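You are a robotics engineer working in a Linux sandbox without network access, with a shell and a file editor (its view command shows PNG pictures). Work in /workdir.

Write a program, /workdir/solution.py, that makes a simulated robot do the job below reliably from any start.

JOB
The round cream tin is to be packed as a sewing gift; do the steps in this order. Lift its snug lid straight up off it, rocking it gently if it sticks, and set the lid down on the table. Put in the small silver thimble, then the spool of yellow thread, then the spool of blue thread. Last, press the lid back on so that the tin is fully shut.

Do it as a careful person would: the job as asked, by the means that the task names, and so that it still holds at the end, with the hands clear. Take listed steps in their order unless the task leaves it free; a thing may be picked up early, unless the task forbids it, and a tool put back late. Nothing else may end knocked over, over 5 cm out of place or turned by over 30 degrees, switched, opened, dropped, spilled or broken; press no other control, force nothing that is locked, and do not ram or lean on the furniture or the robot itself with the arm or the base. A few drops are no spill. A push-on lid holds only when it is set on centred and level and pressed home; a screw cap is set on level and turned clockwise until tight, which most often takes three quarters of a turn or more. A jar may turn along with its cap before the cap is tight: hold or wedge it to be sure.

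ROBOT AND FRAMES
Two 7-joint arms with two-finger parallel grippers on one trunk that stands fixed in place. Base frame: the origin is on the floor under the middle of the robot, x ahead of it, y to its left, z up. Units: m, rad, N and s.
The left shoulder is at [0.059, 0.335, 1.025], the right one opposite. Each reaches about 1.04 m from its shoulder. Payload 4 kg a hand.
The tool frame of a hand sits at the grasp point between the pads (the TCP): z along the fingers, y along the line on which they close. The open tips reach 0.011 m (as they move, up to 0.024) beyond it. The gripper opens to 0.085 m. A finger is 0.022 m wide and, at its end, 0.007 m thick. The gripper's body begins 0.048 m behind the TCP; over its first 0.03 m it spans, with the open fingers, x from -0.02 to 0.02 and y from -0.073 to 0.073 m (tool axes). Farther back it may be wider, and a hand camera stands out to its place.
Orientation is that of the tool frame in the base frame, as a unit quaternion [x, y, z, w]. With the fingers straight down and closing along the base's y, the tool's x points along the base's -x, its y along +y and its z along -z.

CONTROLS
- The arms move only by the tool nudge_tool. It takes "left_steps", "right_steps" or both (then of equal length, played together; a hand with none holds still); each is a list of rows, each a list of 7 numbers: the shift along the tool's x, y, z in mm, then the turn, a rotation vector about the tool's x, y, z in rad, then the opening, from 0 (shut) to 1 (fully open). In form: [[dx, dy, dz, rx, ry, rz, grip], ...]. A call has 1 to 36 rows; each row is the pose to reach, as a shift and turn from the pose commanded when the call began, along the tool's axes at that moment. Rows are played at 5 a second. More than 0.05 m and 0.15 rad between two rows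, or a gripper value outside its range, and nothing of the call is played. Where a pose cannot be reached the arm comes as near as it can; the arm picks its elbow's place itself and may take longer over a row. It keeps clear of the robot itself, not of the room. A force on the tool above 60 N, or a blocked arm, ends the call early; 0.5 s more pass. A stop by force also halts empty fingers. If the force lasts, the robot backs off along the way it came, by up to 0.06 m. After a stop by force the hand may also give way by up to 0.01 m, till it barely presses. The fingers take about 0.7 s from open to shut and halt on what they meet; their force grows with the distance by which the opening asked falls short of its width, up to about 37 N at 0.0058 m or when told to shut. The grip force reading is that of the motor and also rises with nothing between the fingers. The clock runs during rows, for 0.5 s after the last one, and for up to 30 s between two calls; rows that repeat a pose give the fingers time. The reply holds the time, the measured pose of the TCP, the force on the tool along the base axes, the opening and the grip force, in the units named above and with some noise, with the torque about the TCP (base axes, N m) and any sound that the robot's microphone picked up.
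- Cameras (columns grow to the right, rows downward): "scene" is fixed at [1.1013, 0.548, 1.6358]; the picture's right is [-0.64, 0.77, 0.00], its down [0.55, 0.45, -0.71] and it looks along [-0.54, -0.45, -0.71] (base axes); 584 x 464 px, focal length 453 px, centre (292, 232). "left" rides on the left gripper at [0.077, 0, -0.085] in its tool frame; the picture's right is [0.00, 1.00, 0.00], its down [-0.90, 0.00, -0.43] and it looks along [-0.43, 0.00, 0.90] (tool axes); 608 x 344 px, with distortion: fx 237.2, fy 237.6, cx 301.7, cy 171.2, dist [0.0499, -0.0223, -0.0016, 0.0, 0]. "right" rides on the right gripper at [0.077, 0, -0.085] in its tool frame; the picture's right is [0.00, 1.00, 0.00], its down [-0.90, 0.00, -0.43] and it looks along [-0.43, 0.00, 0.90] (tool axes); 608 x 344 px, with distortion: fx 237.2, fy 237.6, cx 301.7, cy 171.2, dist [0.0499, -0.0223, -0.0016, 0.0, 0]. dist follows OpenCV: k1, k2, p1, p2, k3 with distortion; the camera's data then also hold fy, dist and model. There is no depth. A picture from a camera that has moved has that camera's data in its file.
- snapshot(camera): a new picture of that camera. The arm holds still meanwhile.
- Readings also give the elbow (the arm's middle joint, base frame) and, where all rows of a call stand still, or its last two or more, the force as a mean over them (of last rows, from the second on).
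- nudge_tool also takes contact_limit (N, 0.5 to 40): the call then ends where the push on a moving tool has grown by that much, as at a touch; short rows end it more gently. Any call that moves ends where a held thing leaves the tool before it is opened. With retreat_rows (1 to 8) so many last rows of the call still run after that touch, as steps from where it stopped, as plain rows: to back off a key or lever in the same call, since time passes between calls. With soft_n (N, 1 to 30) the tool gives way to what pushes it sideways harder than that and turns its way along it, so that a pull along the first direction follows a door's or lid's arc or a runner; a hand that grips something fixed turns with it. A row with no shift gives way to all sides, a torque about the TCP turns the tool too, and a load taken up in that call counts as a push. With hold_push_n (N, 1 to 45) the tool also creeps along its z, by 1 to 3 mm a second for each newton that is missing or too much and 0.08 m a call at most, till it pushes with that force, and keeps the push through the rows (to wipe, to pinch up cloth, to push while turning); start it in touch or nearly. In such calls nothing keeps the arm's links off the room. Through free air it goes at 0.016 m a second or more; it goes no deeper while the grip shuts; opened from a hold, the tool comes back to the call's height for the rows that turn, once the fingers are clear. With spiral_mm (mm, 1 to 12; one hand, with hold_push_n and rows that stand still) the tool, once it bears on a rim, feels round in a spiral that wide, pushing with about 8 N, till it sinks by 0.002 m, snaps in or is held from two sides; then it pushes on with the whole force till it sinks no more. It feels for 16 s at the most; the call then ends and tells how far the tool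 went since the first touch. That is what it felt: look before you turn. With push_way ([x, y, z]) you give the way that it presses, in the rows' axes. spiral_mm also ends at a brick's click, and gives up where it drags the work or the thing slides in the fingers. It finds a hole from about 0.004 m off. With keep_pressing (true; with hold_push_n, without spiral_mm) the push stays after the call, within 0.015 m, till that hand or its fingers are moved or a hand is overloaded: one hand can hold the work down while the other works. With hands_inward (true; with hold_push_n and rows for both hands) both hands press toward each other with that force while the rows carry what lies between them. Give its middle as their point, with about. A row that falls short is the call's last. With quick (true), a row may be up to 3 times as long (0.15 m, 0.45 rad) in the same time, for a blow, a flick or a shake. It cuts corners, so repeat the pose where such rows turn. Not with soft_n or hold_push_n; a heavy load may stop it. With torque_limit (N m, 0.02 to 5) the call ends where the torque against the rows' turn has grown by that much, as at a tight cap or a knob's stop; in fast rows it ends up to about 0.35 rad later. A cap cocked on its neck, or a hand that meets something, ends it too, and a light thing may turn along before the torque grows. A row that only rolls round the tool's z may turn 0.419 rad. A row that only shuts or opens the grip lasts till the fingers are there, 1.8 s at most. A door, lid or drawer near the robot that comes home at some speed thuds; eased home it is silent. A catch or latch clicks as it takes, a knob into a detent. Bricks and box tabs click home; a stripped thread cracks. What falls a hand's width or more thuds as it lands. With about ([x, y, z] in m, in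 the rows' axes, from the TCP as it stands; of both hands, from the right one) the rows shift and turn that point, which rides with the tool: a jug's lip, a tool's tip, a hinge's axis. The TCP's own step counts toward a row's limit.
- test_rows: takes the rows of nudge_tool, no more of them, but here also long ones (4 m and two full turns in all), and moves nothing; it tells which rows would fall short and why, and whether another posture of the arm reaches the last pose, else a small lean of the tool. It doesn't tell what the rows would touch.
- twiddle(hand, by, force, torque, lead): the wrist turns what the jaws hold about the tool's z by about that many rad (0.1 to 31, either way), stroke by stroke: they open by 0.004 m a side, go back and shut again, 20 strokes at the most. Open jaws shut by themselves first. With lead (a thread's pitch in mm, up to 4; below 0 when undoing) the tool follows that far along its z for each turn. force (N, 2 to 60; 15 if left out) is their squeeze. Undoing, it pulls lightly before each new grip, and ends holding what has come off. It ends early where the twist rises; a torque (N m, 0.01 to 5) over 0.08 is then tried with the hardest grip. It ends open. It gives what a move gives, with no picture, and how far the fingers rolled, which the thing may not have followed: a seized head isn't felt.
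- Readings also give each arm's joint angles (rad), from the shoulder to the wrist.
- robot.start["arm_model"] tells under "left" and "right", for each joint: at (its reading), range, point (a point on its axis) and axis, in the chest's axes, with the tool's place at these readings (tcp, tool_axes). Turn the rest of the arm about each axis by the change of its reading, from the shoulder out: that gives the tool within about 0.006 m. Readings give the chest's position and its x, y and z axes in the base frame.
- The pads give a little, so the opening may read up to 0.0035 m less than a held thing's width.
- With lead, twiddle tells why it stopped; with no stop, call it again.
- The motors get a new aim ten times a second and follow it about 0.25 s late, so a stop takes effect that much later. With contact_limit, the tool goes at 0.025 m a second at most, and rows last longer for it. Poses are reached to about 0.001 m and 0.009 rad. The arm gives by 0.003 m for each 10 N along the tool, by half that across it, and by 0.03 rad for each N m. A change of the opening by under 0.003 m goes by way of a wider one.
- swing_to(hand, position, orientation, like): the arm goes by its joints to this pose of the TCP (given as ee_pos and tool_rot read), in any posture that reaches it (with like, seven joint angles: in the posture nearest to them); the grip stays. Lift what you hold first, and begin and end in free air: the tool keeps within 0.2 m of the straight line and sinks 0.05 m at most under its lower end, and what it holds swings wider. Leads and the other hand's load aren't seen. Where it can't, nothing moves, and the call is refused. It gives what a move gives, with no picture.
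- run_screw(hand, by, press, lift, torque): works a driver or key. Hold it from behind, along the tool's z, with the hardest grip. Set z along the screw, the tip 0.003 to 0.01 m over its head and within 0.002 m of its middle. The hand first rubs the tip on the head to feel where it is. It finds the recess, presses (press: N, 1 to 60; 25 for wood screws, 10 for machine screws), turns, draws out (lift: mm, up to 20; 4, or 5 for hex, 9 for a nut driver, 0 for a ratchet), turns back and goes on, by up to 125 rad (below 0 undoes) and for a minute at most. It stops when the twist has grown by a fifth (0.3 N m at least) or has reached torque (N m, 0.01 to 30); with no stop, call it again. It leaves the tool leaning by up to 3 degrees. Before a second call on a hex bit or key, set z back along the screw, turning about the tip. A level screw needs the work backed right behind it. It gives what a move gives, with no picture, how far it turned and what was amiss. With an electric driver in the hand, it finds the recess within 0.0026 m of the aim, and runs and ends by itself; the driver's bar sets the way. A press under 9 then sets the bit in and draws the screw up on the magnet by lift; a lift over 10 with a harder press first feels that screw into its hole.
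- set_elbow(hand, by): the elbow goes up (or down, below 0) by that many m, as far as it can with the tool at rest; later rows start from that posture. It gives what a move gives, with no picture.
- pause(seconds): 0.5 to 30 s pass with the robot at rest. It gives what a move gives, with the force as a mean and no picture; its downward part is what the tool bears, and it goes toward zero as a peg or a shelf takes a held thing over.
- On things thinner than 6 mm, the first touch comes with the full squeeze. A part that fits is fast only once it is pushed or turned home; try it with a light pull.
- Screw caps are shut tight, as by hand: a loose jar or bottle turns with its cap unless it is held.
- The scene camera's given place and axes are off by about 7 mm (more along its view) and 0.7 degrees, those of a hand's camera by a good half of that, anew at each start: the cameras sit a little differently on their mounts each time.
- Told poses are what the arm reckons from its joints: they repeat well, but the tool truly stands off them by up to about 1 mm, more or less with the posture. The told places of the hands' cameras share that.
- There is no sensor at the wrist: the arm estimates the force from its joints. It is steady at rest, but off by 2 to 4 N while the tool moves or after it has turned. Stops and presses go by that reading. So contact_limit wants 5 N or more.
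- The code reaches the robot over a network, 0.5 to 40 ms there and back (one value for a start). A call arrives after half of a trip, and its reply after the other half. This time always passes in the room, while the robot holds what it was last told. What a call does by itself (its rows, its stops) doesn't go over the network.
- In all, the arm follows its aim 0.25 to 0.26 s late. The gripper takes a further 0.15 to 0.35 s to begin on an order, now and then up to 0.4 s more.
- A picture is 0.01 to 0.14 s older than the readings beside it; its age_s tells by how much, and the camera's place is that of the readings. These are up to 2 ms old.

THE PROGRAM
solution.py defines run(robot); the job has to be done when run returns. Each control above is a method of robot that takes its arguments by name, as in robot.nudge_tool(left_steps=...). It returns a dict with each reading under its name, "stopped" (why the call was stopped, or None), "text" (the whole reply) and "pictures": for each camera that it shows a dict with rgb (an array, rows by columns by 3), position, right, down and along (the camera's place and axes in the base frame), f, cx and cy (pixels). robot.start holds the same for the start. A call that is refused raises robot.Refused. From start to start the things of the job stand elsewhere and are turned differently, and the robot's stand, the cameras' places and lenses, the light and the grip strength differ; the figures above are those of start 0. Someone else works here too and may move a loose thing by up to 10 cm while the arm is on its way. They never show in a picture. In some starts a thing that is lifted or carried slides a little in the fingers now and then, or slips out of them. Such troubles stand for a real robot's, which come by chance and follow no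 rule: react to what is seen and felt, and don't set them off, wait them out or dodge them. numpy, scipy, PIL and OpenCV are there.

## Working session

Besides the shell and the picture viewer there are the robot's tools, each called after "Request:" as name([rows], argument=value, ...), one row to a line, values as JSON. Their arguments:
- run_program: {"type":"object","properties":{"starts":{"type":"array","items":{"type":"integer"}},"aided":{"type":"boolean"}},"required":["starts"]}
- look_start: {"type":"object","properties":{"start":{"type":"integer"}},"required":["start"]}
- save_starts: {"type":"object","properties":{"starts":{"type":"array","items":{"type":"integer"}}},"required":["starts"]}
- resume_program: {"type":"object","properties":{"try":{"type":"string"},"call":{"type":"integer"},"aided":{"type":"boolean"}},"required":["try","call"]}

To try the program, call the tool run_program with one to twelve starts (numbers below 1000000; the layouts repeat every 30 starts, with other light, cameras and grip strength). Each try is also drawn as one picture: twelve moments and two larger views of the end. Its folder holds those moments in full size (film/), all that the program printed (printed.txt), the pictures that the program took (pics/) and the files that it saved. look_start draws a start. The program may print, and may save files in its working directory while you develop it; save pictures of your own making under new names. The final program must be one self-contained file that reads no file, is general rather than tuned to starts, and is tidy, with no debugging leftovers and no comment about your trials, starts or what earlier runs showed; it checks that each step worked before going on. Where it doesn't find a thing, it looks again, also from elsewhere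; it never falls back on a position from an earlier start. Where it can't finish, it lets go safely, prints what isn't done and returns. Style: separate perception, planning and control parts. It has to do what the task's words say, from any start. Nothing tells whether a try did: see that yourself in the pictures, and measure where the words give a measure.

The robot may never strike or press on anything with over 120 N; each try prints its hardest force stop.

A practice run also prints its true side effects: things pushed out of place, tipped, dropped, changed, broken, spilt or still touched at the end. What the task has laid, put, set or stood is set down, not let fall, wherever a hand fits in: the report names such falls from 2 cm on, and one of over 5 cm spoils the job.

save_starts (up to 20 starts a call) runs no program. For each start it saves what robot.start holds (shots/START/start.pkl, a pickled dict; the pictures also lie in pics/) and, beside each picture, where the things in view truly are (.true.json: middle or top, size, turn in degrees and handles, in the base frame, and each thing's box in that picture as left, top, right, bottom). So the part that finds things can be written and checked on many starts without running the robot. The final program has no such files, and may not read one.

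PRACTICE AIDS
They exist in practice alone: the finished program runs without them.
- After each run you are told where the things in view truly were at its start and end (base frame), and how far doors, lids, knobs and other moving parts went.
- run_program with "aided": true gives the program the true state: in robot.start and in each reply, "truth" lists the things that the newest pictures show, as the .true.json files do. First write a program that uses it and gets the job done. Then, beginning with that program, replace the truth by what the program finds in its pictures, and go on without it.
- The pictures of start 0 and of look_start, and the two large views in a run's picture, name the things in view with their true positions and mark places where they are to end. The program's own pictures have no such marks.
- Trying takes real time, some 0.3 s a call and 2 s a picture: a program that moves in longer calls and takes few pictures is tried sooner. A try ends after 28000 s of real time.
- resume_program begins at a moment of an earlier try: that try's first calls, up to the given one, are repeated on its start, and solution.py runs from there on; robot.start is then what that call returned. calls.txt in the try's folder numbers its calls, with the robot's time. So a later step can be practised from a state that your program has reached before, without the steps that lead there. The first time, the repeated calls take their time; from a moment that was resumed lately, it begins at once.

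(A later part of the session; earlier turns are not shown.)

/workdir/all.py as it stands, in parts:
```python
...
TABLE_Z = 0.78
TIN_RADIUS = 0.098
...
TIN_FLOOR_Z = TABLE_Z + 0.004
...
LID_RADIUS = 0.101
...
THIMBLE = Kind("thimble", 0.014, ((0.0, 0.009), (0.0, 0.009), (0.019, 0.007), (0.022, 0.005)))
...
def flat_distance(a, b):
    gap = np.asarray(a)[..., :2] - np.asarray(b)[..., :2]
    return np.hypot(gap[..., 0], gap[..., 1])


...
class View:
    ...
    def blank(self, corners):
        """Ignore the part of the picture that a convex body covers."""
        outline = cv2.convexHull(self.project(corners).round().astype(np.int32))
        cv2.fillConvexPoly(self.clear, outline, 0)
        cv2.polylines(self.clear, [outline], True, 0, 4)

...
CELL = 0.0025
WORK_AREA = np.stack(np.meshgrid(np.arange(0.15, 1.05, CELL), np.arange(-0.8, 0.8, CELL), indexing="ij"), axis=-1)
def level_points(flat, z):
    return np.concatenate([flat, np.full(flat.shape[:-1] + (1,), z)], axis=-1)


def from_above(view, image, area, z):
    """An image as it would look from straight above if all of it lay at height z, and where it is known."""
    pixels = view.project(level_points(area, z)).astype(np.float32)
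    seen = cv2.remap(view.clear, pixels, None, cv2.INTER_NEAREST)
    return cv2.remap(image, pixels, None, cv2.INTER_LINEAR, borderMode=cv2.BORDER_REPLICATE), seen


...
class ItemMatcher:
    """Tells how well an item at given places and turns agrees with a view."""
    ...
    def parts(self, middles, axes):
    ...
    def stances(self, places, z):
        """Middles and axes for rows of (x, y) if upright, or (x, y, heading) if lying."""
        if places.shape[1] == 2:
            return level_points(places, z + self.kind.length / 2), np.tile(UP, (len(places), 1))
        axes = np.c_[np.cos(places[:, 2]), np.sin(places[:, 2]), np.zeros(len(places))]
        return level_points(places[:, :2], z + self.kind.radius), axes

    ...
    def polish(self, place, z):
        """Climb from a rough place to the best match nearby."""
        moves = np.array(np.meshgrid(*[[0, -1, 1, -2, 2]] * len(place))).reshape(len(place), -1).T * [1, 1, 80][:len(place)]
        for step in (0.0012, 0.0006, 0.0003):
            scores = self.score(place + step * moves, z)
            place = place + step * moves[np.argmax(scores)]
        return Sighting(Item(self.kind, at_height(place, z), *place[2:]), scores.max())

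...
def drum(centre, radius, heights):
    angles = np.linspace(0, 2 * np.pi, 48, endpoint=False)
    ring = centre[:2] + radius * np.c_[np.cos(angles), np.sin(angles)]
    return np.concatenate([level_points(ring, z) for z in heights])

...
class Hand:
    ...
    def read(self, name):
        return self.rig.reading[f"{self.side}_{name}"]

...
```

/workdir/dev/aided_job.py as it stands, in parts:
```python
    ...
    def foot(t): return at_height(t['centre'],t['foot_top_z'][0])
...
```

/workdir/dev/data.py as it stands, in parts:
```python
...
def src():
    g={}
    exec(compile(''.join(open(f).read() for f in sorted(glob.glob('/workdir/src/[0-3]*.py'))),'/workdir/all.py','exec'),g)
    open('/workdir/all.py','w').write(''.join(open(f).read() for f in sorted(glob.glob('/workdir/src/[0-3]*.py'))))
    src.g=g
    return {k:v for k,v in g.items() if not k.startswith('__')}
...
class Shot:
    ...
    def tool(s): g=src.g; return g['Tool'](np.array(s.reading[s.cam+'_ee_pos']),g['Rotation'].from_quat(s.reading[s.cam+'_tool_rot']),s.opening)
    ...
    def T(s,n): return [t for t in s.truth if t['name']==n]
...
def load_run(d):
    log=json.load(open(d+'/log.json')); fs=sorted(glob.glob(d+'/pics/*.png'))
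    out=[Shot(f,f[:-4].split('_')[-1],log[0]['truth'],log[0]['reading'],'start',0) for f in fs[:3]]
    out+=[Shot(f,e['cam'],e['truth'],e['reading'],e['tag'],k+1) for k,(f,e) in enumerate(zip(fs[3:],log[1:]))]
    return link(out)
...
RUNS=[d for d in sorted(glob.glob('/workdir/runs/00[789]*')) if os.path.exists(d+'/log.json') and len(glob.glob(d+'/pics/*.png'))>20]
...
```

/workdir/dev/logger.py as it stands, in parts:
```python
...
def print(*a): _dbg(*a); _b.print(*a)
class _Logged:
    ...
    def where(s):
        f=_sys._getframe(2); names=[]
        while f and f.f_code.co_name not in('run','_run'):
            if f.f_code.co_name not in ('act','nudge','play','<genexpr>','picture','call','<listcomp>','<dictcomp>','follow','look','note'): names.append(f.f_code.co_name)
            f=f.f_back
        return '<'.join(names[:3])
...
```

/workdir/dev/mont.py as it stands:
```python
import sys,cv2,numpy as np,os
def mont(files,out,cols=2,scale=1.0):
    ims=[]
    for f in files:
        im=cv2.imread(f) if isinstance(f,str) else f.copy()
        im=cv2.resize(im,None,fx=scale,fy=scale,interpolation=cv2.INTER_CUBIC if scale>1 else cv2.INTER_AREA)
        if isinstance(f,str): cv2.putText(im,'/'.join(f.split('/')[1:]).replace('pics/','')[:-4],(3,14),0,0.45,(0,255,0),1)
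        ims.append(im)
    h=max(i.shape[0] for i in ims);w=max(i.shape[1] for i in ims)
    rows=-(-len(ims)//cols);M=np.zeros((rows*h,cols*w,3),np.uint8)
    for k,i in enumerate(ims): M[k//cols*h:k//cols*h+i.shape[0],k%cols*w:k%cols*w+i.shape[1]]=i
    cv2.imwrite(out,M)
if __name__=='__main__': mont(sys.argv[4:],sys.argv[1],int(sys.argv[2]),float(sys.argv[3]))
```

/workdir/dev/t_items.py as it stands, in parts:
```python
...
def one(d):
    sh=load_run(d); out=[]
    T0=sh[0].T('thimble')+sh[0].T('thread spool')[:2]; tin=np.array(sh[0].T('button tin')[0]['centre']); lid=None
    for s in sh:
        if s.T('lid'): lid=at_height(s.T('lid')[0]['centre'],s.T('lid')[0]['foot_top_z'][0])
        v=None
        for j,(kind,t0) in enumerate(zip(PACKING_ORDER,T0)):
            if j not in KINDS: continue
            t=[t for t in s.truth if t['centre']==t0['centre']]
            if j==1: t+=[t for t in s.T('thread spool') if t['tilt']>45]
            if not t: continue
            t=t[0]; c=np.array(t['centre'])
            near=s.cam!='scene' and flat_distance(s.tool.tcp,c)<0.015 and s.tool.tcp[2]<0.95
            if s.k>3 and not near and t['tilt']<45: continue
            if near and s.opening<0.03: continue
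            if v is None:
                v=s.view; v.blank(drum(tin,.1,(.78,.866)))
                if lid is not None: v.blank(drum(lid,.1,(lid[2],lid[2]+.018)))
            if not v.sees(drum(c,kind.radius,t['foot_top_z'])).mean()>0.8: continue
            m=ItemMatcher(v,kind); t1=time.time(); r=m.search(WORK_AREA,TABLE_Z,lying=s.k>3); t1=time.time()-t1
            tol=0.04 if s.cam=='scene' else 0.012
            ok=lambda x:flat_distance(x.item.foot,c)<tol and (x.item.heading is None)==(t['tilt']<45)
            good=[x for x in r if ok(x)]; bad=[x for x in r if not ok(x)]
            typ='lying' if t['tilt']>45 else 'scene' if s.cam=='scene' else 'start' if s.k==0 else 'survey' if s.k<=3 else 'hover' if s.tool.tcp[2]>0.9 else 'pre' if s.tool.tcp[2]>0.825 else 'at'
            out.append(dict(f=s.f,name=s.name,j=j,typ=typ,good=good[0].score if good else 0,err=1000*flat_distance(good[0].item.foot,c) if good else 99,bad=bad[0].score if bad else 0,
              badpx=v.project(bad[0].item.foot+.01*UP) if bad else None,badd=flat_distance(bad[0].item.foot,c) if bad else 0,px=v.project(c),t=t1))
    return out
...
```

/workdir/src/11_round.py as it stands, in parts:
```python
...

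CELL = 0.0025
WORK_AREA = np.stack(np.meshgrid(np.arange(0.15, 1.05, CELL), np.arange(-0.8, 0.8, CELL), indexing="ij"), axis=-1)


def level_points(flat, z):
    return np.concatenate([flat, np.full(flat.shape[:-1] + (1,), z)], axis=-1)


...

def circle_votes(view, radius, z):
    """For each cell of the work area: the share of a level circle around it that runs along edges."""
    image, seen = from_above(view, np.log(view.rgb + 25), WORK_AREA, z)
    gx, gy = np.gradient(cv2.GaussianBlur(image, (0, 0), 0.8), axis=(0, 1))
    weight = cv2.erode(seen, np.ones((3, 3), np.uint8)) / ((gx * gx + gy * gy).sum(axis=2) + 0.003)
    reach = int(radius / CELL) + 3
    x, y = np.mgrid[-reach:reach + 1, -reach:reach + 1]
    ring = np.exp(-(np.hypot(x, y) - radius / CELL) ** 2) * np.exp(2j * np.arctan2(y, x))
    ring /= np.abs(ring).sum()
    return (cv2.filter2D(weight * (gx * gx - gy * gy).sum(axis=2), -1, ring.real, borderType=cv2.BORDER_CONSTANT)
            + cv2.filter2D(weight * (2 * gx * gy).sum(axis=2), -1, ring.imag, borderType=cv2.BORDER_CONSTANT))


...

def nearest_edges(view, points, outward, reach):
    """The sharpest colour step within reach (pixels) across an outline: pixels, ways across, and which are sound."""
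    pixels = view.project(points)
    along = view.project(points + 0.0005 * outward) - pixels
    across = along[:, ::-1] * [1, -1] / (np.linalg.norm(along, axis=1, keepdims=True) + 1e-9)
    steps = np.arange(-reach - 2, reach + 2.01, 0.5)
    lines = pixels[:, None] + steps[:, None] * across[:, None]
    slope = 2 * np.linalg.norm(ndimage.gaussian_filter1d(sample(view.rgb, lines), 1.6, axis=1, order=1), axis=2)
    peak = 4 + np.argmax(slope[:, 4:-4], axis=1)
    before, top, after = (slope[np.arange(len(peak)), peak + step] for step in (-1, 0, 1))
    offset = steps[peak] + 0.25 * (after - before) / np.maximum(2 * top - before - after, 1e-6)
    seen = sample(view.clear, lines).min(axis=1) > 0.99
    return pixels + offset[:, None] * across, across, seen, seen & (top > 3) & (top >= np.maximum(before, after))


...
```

View /workdir/v/a.png

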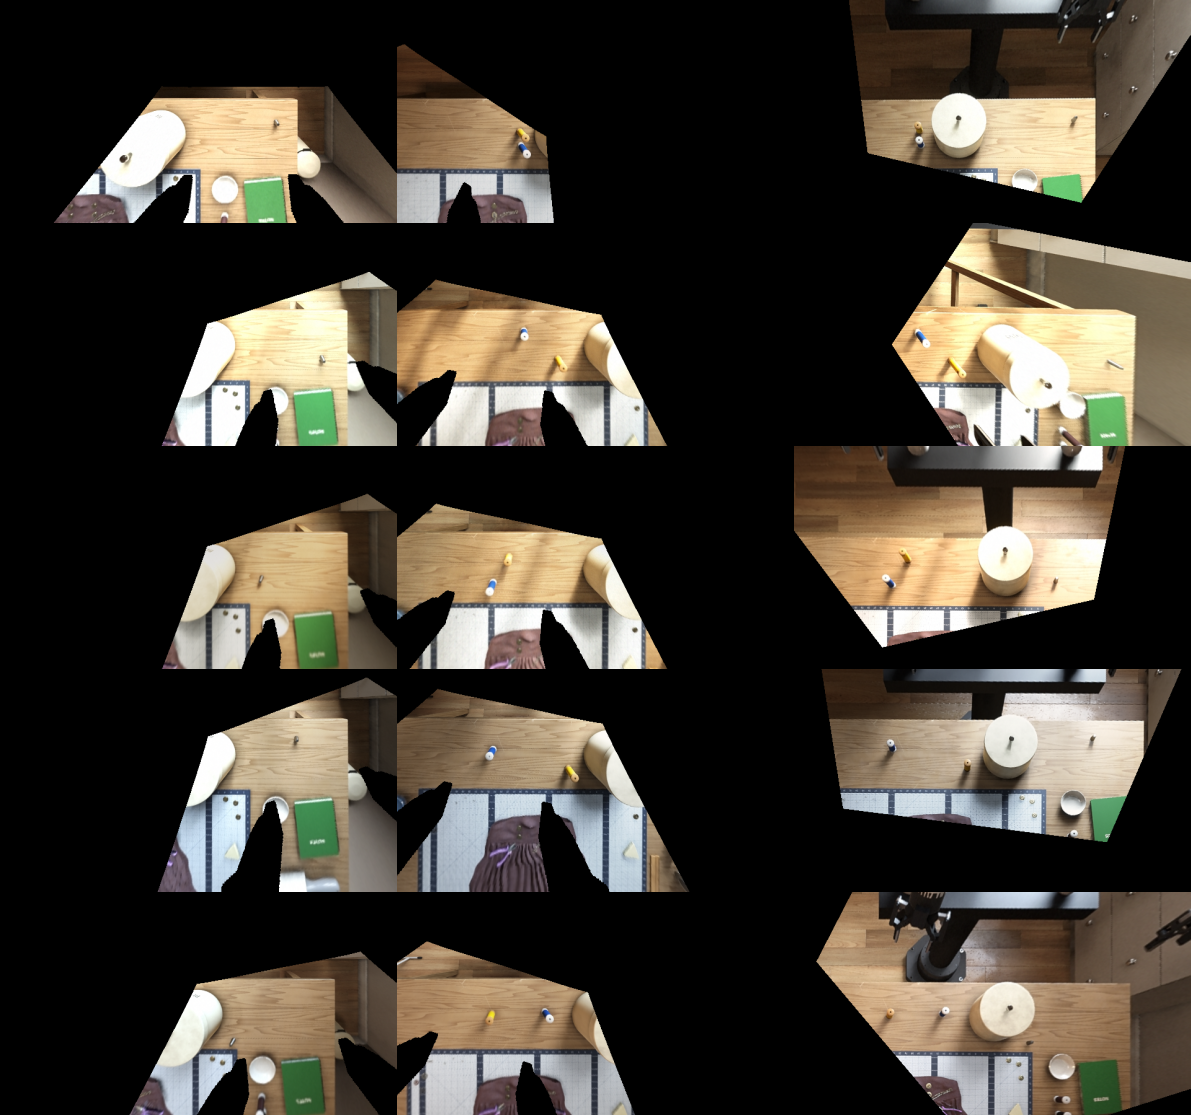

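```bash
cd /workdir; cat > src/13_room.py <<'E'


# =============================================================================
# Perception: free room on the table and in the tin
# =============================================================================

def bare_table(views, tin):
    """Spots of plain wood, joined to where the tin stands, and how much room the lid would have there."""
    known = np.zeros(WORK_AREA.shape[:2], bool)
    taken = np.zeros_like(known)
    for view in views:
        image, seen = from_above(view, view.rgb, WORK_AREA, TABLE_Z)
        red, green, blue = cv2.split(np.log(cv2.GaussianBlur(cv2.medianBlur(image, 5), (0, 0), 0.8) + 25))
        tone = np.dstack([blue - red, 2 * green - blue - red, 0.5 * green])
        rough = np.sqrt(np.square(np.gradient(tone, axis=(0, 1))).sum(axis=(0, 3))) > 0.028
        seen = cv2.erode(seen, np.ones((3, 3), np.uint8)) > 0
        known |= seen
        taken |= seen & (rough | (red - blue < 0.04) | (green - red > 0.1))
    width = ndimage.distance_transform_edt(known & ~taken) * CELL
    patches, _ = ndimage.label(width > 0.025)
    joined = np.isin(patches, patches[(patches > 0) & (flat_distance(WORK_AREA, tin) < TIN_RADIUS + 0.07)])
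    fits = joined & (width > LID_RADIUS)
    bare_table.dbg = known, taken, fits
    return level_points(WORK_AREA[fits], TABLE_Z), width[fits] - LID_RADIUS
E
cat > /tmp/t.py <<'E'
import sys,time; sys.path.insert(0,'dev')
from data import *
globals().update(src())
ims=[]
for d in {d.split('start')[1]:d for d in RUNS}.values():
    sh=load_run(d); V=[s.view for s in sh[3:5]]; tin=np.array(sh[0].T('button tin')[0]['centre'])
    im=0
    for v in V:
        v.blank(drum(tin,.103,(.78,.87))); o,seen=from_above(v,v.rgb,WORK_AREA,TABLE_Z); im=np.where(seen[...,None]>0,o,im)
    bare_table(V,tin); k,t,f=bare_table.dbg; im[t]=0.4*im[t]+[150,0,0]; im[f]=[0,255,0]
    im=np.ascontiguousarray(im.astype(np.uint8)[:,:,::-1]); cv2.putText(im,d[-8:],(5,25),0,0.9,(0,255,0),2); ims.append(im)
mont(ims,'v/a.png',3,0.62)
E
python /tmp/t.py
```

```text
(no output)
```

View /workdir/v/a.png

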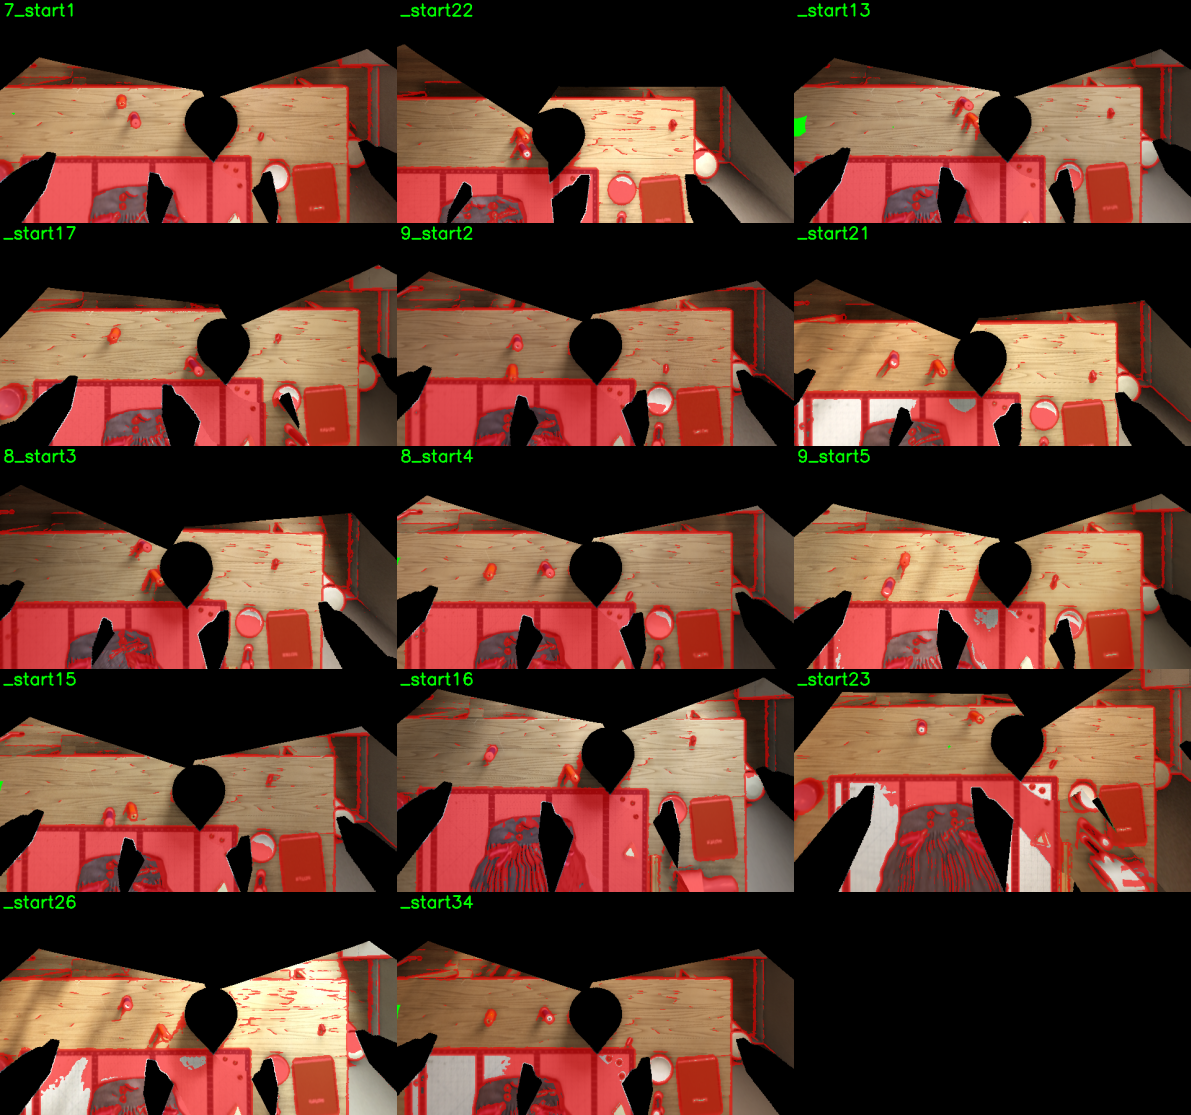

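```bash
cd /workdir; cat > src/13_room.py <<'E'


# =============================================================================
# Perception: free room on the table and in the tin
# =============================================================================

def not_plain_wood(image, seen):
    """The cells of a top view that have another hue than wood, or lie on an outline stronger than its grain."""
    smooth = cv2.GaussianBlur(cv2.medianBlur(image.astype(np.uint8), 9).astype(np.float32), (0, 0), 1.0)
    red, green, blue = cv2.split(np.log(smooth + 25))
    tone = np.dstack([blue - red, 2 * green - blue - red, 0.4 * green])
    rough = np.sqrt(np.square(np.gradient(tone, axis=(0, 1))).sum(axis=(0, 3))) * seen
    outlines, _ = ndimage.label(rough > 0.025)
    strong = np.isin(outlines, outlines[rough > 0.06])
    return seen & (strong | (red - blue < 0.04) | (green - red > 0.1))


def bare_table(views, tin):
    """Spots of plain wood, joined to where the tin stands, and how much room the lid would have there."""
    known = np.zeros(WORK_AREA.shape[:2], bool)
    taken = np.zeros_like(known)
    for view in views:
        image, seen = from_above(view, view.rgb, WORK_AREA, TABLE_Z)
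        seen = ndimage.binary_erosion(seen, iterations=2)
        known |= seen
        taken |= not_plain_wood(image, seen)
    width = ndimage.distance_transform_edt(known & ~taken) * CELL
    patches, _ = ndimage.label(width > 0.015)
    joined = np.isin(patches, patches[(patches > 0) & (flat_distance(WORK_AREA, tin) < 2 * TIN_RADIUS)])
    fits = joined & (width > LID_RADIUS)
    bare_table.dbg = known, taken, fits
    return level_points(WORK_AREA[fits], TABLE_Z), width[fits] - LID_RADIUS
E
python /tmp/t.py
```

```text
(no output)
```

View /workdir/v/a.png

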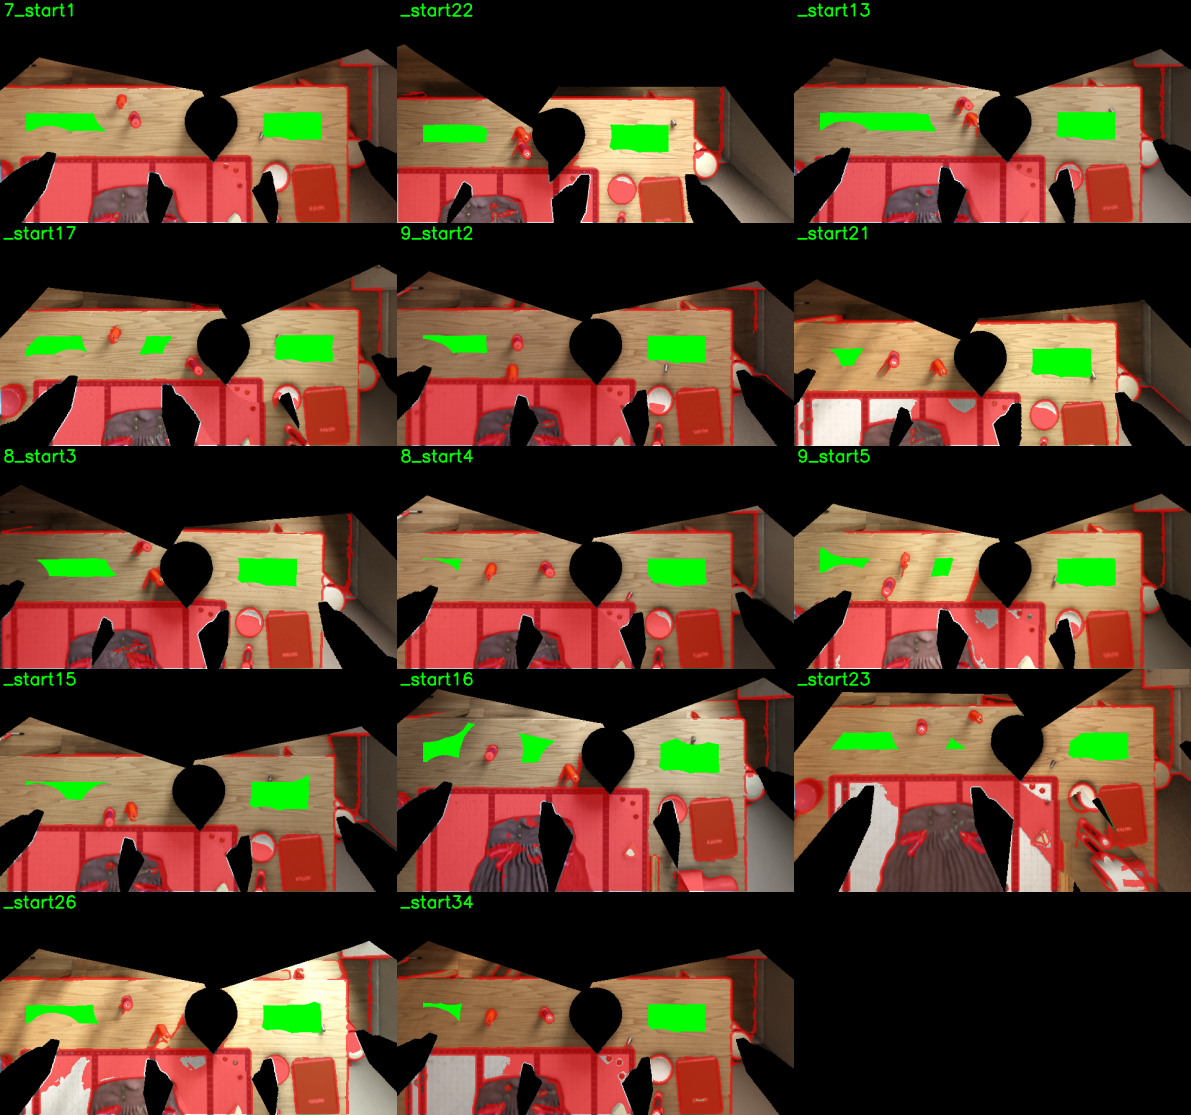

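```bash
cd /workdir; python - <<'E'
s=open('src/11_round.py').read()
a=s.index("def circle_votes"); b=s.index("def nearest_edges")
s=s[:a]+'''def circle_votes(view, area, radius, z):
    """For each cell of an area: the share of a level circle around it that runs along edges."""
    cell = area[1, 0, 0] - area[0, 0, 0]
    image, seen = from_above(view, np.log(view.rgb + 25), area, z)
    gx, gy = np.gradient(cv2.GaussianBlur(image, (0, 0), 0.8), axis=(0, 1))
    weight = cv2.erode(seen, np.ones((3, 3), np.uint8)) / ((gx * gx + gy * gy).sum(axis=2) + 0.003)
    reach = int(radius / cell) + 3
    x, y = np.mgrid[-reach:reach + 1, -reach:reach + 1]
    ring = np.exp(-(np.hypot(x, y) - radius / cell) ** 2) * np.exp(2j * np.arctan2(y, x))
    ring /= np.abs(ring).sum()
    return (cv2.filter2D(weight * (gx * gx - gy * gy).sum(axis=2), -1, ring.real, borderType=cv2.BORDER_CONSTANT)
            + cv2.filter2D(weight * (2 * gx * gy).sum(axis=2), -1, ring.imag, borderType=cv2.BORDER_CONSTANT))


def peaks(values, area, least, apart, count):
    """The cells with the highest values, no two of them close together, the highest first."""
    values, found = values.copy(), []
    while len(found) < count and values.max() > least:
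        found.append(area[np.unravel_index(np.argmax(values), values.shape)])
        values[flat_distance(area, found[-1]) < apart] = least
    return found


def find_circles(views, radius, z):
    """Rough centres of the level circles on which the views agree best, the likeliest first."""
    votes = [np.maximum(circle_votes(view, WORK_AREA, radius, z) - 0.1, 0) for view in views]
    agreed = sum(cv2.dilate(each, np.ones((17, 17), np.uint8)) + each for each in votes)
    return peaks(agreed, WORK_AREA, 0.45, radius, 3)


'''+s[b:]
s=s.replace('''CELL = 0.0025
WORK_AREA = np.stack(np.meshgrid(np.arange(0.15, 1.05, CELL), np.arange(-0.8, 0.8, CELL), indexing="ij"), axis=-1)
''','''CELL = 0.0025
WORK_AREA = np.moveaxis(np.mgrid[0.15:1.05:CELL, -0.9:0.9:CELL], 0, -1)


def area_around(centre, reach, cell=CELL):
    return centre[:2] + np.moveaxis(np.mgrid[-reach:reach:cell, -reach:reach:cell], 0, -1)
''')
open('src/11_round.py','w').write(s)
E
cat > /tmp/t.py <<'E'
import sys,time; sys.path.insert(0,'dev')
from data import *
globals().update(src())
np.set_printoptions(precision=2,suppress=True,linewidth=250)
ims=[]
B=np.array(((0.01,0.05),(-0.035,0.04),(0.045,0.03),(0.055,-0.01),(0.03,-0.05)))
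for d in {d.split('start')[1]:d for d in RUNS}.values():
    sh=load_run(d); tin=np.array(sh[0].T('button tin')[0]['centre'])
    s=[s for s in sh if s.cam!='scene' and s.k>15 and abs(s.opening-.06)<.002 and flat_distance(s.tool.tcp,tin)<.01][0]; v=s.view
    A=area_around(tin,0.1,0.001); vo=circle_votes(v,A,0.0105,0.787)*(flat_distance(A,tin)<0.08)
    th=s.T('thimble')[0]['centre']
    D=[flat_distance(A,tin[:2]+b) for b in B]
    m=ItemMatcher(v,THIMBLE); r=m.polish(np.array(th[:2]),TIN_FLOOR_Z)
    print(s.name,np.array([vo[x<.004].max() for x in D]),'other %.2f'%vo[(np.min(D,0)>0.017)&(flat_distance(A,th)>.02)].max(),'thimble %.2f'%vo[flat_distance(A,th)<.01].max(),'%.2f %.1f'%(r.score,1000*flat_distance(r.item.foot,th)),np.ravel(m.parts(*m.stances(r.item.foot[None,:2],TIN_FLOOR_Z))))
    o,_=from_above(v,v.rgb,A,.787); ims.append(np.ascontiguousarray(o.astype(np.uint8)[:,:,::-1]))
mont(ims[:12],'v/a.png',6,1)
E
python /tmp/t.py
```

```text
007_1/052_left [0.78 0.52 0.89 0.93 0.94] other 0.35 thimble 0.39 0.27 0.6 [ 0.37 -0.08  0.05]
008_22/057_left [0.87 0.69 0.71 0.96 0.92] other 0.20 thimble 0.68 0.66 2.0 [0.62 0.27 0.08]
008_13/051_left [0.93 0.8  0.64 0.88 0.91] other 0.23 thimble 0.44 0.29 1.2 [0.3  0.13 0.06]
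009_17/054_left [0.89 0.61 0.9  0.85 0.95] other 0.20 thimble 0.71 0.76 0.4 [0.8  0.22 0.12]
009_2/051_left [0.92 0.69 0.77 0.91 0.95] other 0.21 thimble 0.38 0.28 2.4 [0.29 0.1  0.05]
008_21/052_left [0.94 0.68 0.79 0.9  0.94] other 0.22 thimble 0.41 0.22 0.7 [0.29 0.04 0.08]
008_3/053_left [0.88 0.6  0.81 0.72 0.88] other 0.23 thimble 0.42 0.32 2.5 [0.34 0.18 0.09]
008_4/053_left [0.89 0.52 0.91 0.89 0.9 ] other 0.32 thimble 0.47 0.21 3.2 [ 0.29 -0.02  0.05]
009_5/051_left [0.91 0.6  0.89 0.82 0.92] other 0.26 thimble 0.41 0.17 3.0 [ 0.39 -0.15  0.12]
009_15/056_left [0.93 0.69 0.84 0.91 0.95] other 0.25 thimble 0.37 0.27 1.5 [0.29 0.12 0.07]
009_16/056_left [0.93 0.8  0.89 0.85 0.92] other 0.25 thimble 0.45 0.32 1.3 [0.33 0.13 0.07]
009_23/054_left [0.84 0.7  0.9  0.94 0.95] other 0.47 thimble 0.39 0.26 2.1 [0.34 0.03 0.08]
009_26/051_left [0.93 0.68 0.85 0.89 0.95] other 0.25 thimble 0.48 0.23 1.6 [ 0.51 -0.14  0.18]
009_34/061_left [0.94 0.67 0.73 0.89 0.91] other 0.31 thimble 0.48 0.33 1.6 [0.36 0.13 0.08]
```

View /workdir/v/a.png

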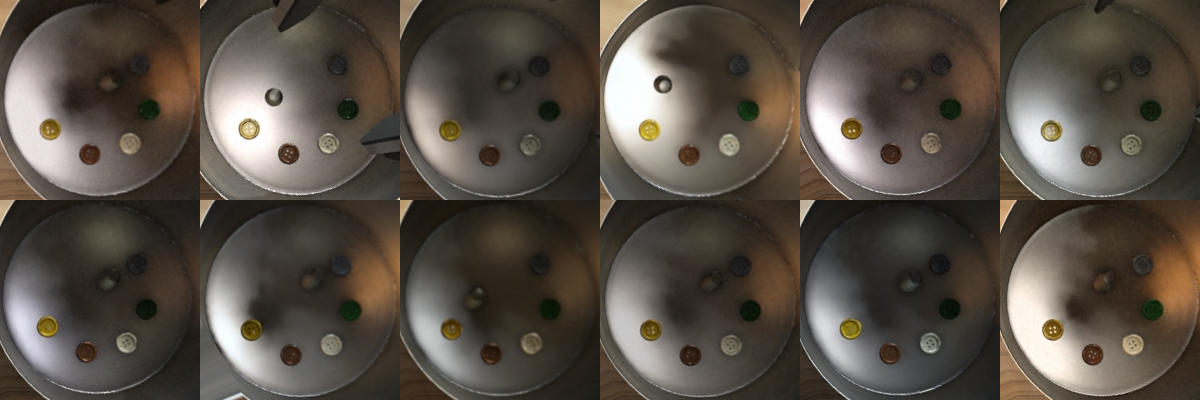

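```bash
cd /workdir; grep -h -o "heard: [a-z]*" runs/00[789]*/printed.txt | sort | uniq -c; grep -h "pop" runs/009*/trace.txt | grep -v SOUNDS | cut -c1-110; grep -h "left the tool" runs/00[89]*/trace.txt | cut -c1-260; grep -h "out of reach" runs/00[789]*/trace.txt | cut -c80-400 | head -3; cat src/10_view.py | sed -n 1,75p
```

```text
     20 heard: pop
     19 heard: snap
      1 heard: thud
  #14 20.7  move<take_lid R [0.6396, -0.0006, 0.9141] F [-1.3, 0.5, -4.4] o 0.0203 q7 2.726  ['heard: pop']  l
  #15 17.1  move<take_lid R [0.4911, 0.0494, 0.9134] F [-0.5, 1.5, -0.7] o 0.0199 q7 2.838  ['heard: pop']  li
  #14 21.7  move<take_lid L [0.642, 0.0989, 0.9162] F [-0.1, 2.0, -1.6] o 0.0207 q7 2.674  ['heard: pop']  lid
  #11 10.8  set_fingers<take_lid L [0.6399, 0.0002, 0.8934] F [0.6, 1.0, -0.4] o 0.0203 q7 2.752  ['heard: pop
  #13 14.9  set_fingers<take_lid L [0.4388, 0.0999, 0.8927] F [0.5, -0.8, 1.8] o 0.0212 q7 2.887  ['heard: pop
  #13 13.2  move<take_lid L [0.6397, 0.0506, 0.9143] F [-0.3, -0.6, -2.3] o 0.0209 q7 2.726  ['heard: pop']  t
  #14 20.9  move<take_lid L [0.6399, 0.0003, 0.9143] F [-0.8, -0.7, -1.4] o 0.0213 q7 2.897  ['heard: pop']  l
  #13 13.1  move<take_lid L [0.6402, 0.0501, 0.9147] F [0.0, 0.6, -2.0] o 0.0209 q7 2.719  ['heard: pop']  lid
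  #60 64.9  move R [0.6316, -0.2895, 0.9174] F [2.0, 2.3, -2.4] o 0.0 q7 1.606 stopped in row 7 (right hand): the held thing left the tool   spool[0.664, -0.342, 0.794]/90
  #106 107.2  move L [0.64, 0.3013, 0.8436] F [1.3, 1.5, -1.6] o 0.0 q7 2.7 stopped in row 1 (left hand): the held thing left the tool  
 q7 2.344  ['left hand out of reach, approached as far as the arm can: row 11 (row 11: joint 1 at its end (1 is at the shoulder); short by 0.01 m and 0.017 rad)']  spool[0.97, 0.355, 0.801]/0
3  ['left hand out of reach, approached as far as the arm can: row 2 (row 2: joint 1 at its end (1 is at the shoulder); short by 0.006 m and 0.0 rad)']  lid[0.64, 0.102, 0.891]/0 button[0.605, 0.14, 0.786]/0 button[0.695, 0.09, 0.786]/0
112  ['left hand out of reach, approached as far as the arm can: row 10 (row 10: joint 1 at its end (1 is at the shoulder); short by 0.016 m and 0.052 rad)']  thimble[0.622, 0.088, 0.903]/0

# =============================================================================
# Perception: cameras
# =============================================================================


class View:
    """A picture together with the geometry of its camera."""

    def __init__(self, picture, mount_error=(0.0, 0.0, 0.0, 0.0)):
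        """mount_error: the camera's shift along its own axes, then its roll."""
        axes = np.array([picture["right"], picture["down"], picture["along"]], float)
        self.rgb = np.asarray(picture["rgb"], np.float32)
        self.position = picture["position"] + mount_error[:3] @ axes
        self.axes = Rotation.from_rotvec(mount_error[3] * axes[2]).apply(axes)
        self.focal = np.array([picture["f"], picture.get("fy", picture["f"])], float)
        self.centre = np.array([picture["cx"], picture["cy"]], float) - 0.5
        self.distortion = np.array(picture.get("dist", np.zeros(5)), float)
        self.clear = np.ones(self.rgb.shape[:2], np.float32)

    def distorted(self, flat):
        k1, k2, p1, p2, k3 = self.distortion
        x, y = flat[..., 0], flat[..., 1]
        square = np.minimum(x * x + y * y, 2.6)
        gain = 1 + square * (k1 + square * (k2 + square * k3))
        return np.stack([x * gain + 2 * p1 * x * y + p2 * (square + 2 * x * x),
                         y * gain + 2 * p2 * x * y + p1 * (square + 2 * y * y)], axis=-1)

    def project(self, points):
        local = (points - self.position) @ self.axes.T
        flat = np.clip(local[..., :2] / np.maximum(local[..., 2:], 1e-4), -8, 8)
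        return self.distorted(flat) * self.focal + self.centre

    def rays(self, pixels):
        flat = seen = (pixels - self.centre) / self.focal
        for _ in range(5):
            flat = flat + seen - self.distorted(flat)
        return flat @ self.axes[:2] + self.axes[2]

    def on_plane(self, pixels, z):
        rays = self.rays(np.asarray(pixels, float))
        return self.position + rays * (z - self.position[2]) / np.minimum(rays[..., 2:], -1e-3)

    def sees(self, points):
        return sample(self.clear, self.project(points)) > 0.99

    def blank(self, corners):
        """Ignore the part of the picture that a convex body covers."""
        outline = cv2.convexHull(self.project(corners).round().astype(np.int32))
        cv2.fillConvexPoly(self.clear, outline, 0)
        cv2.polylines(self.clear, [outline], True, 0, 4)

    def pixel_size(self, point):
        return (point - self.position) @ self.axes[2] / self.focal[0]


class Tool(NamedTuple):
    """A hand as its readings give it."""
    tcp: np.ndarray
    rotation: Rotation
    opening: float

    def to_base(self, points):
        return self.tcp + self.rotation.apply(points)


def hand_view(picture, tool, mount_error):
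    """The view of a hand's camera, corrected by its mount's error, with the fingers blanked out."""
    view = View(picture, mount_error)
    for block in finger_blocks(tool.opening):
        view.blank(tool.to_base(block))
    return view


def finger_blocks(opening):
```

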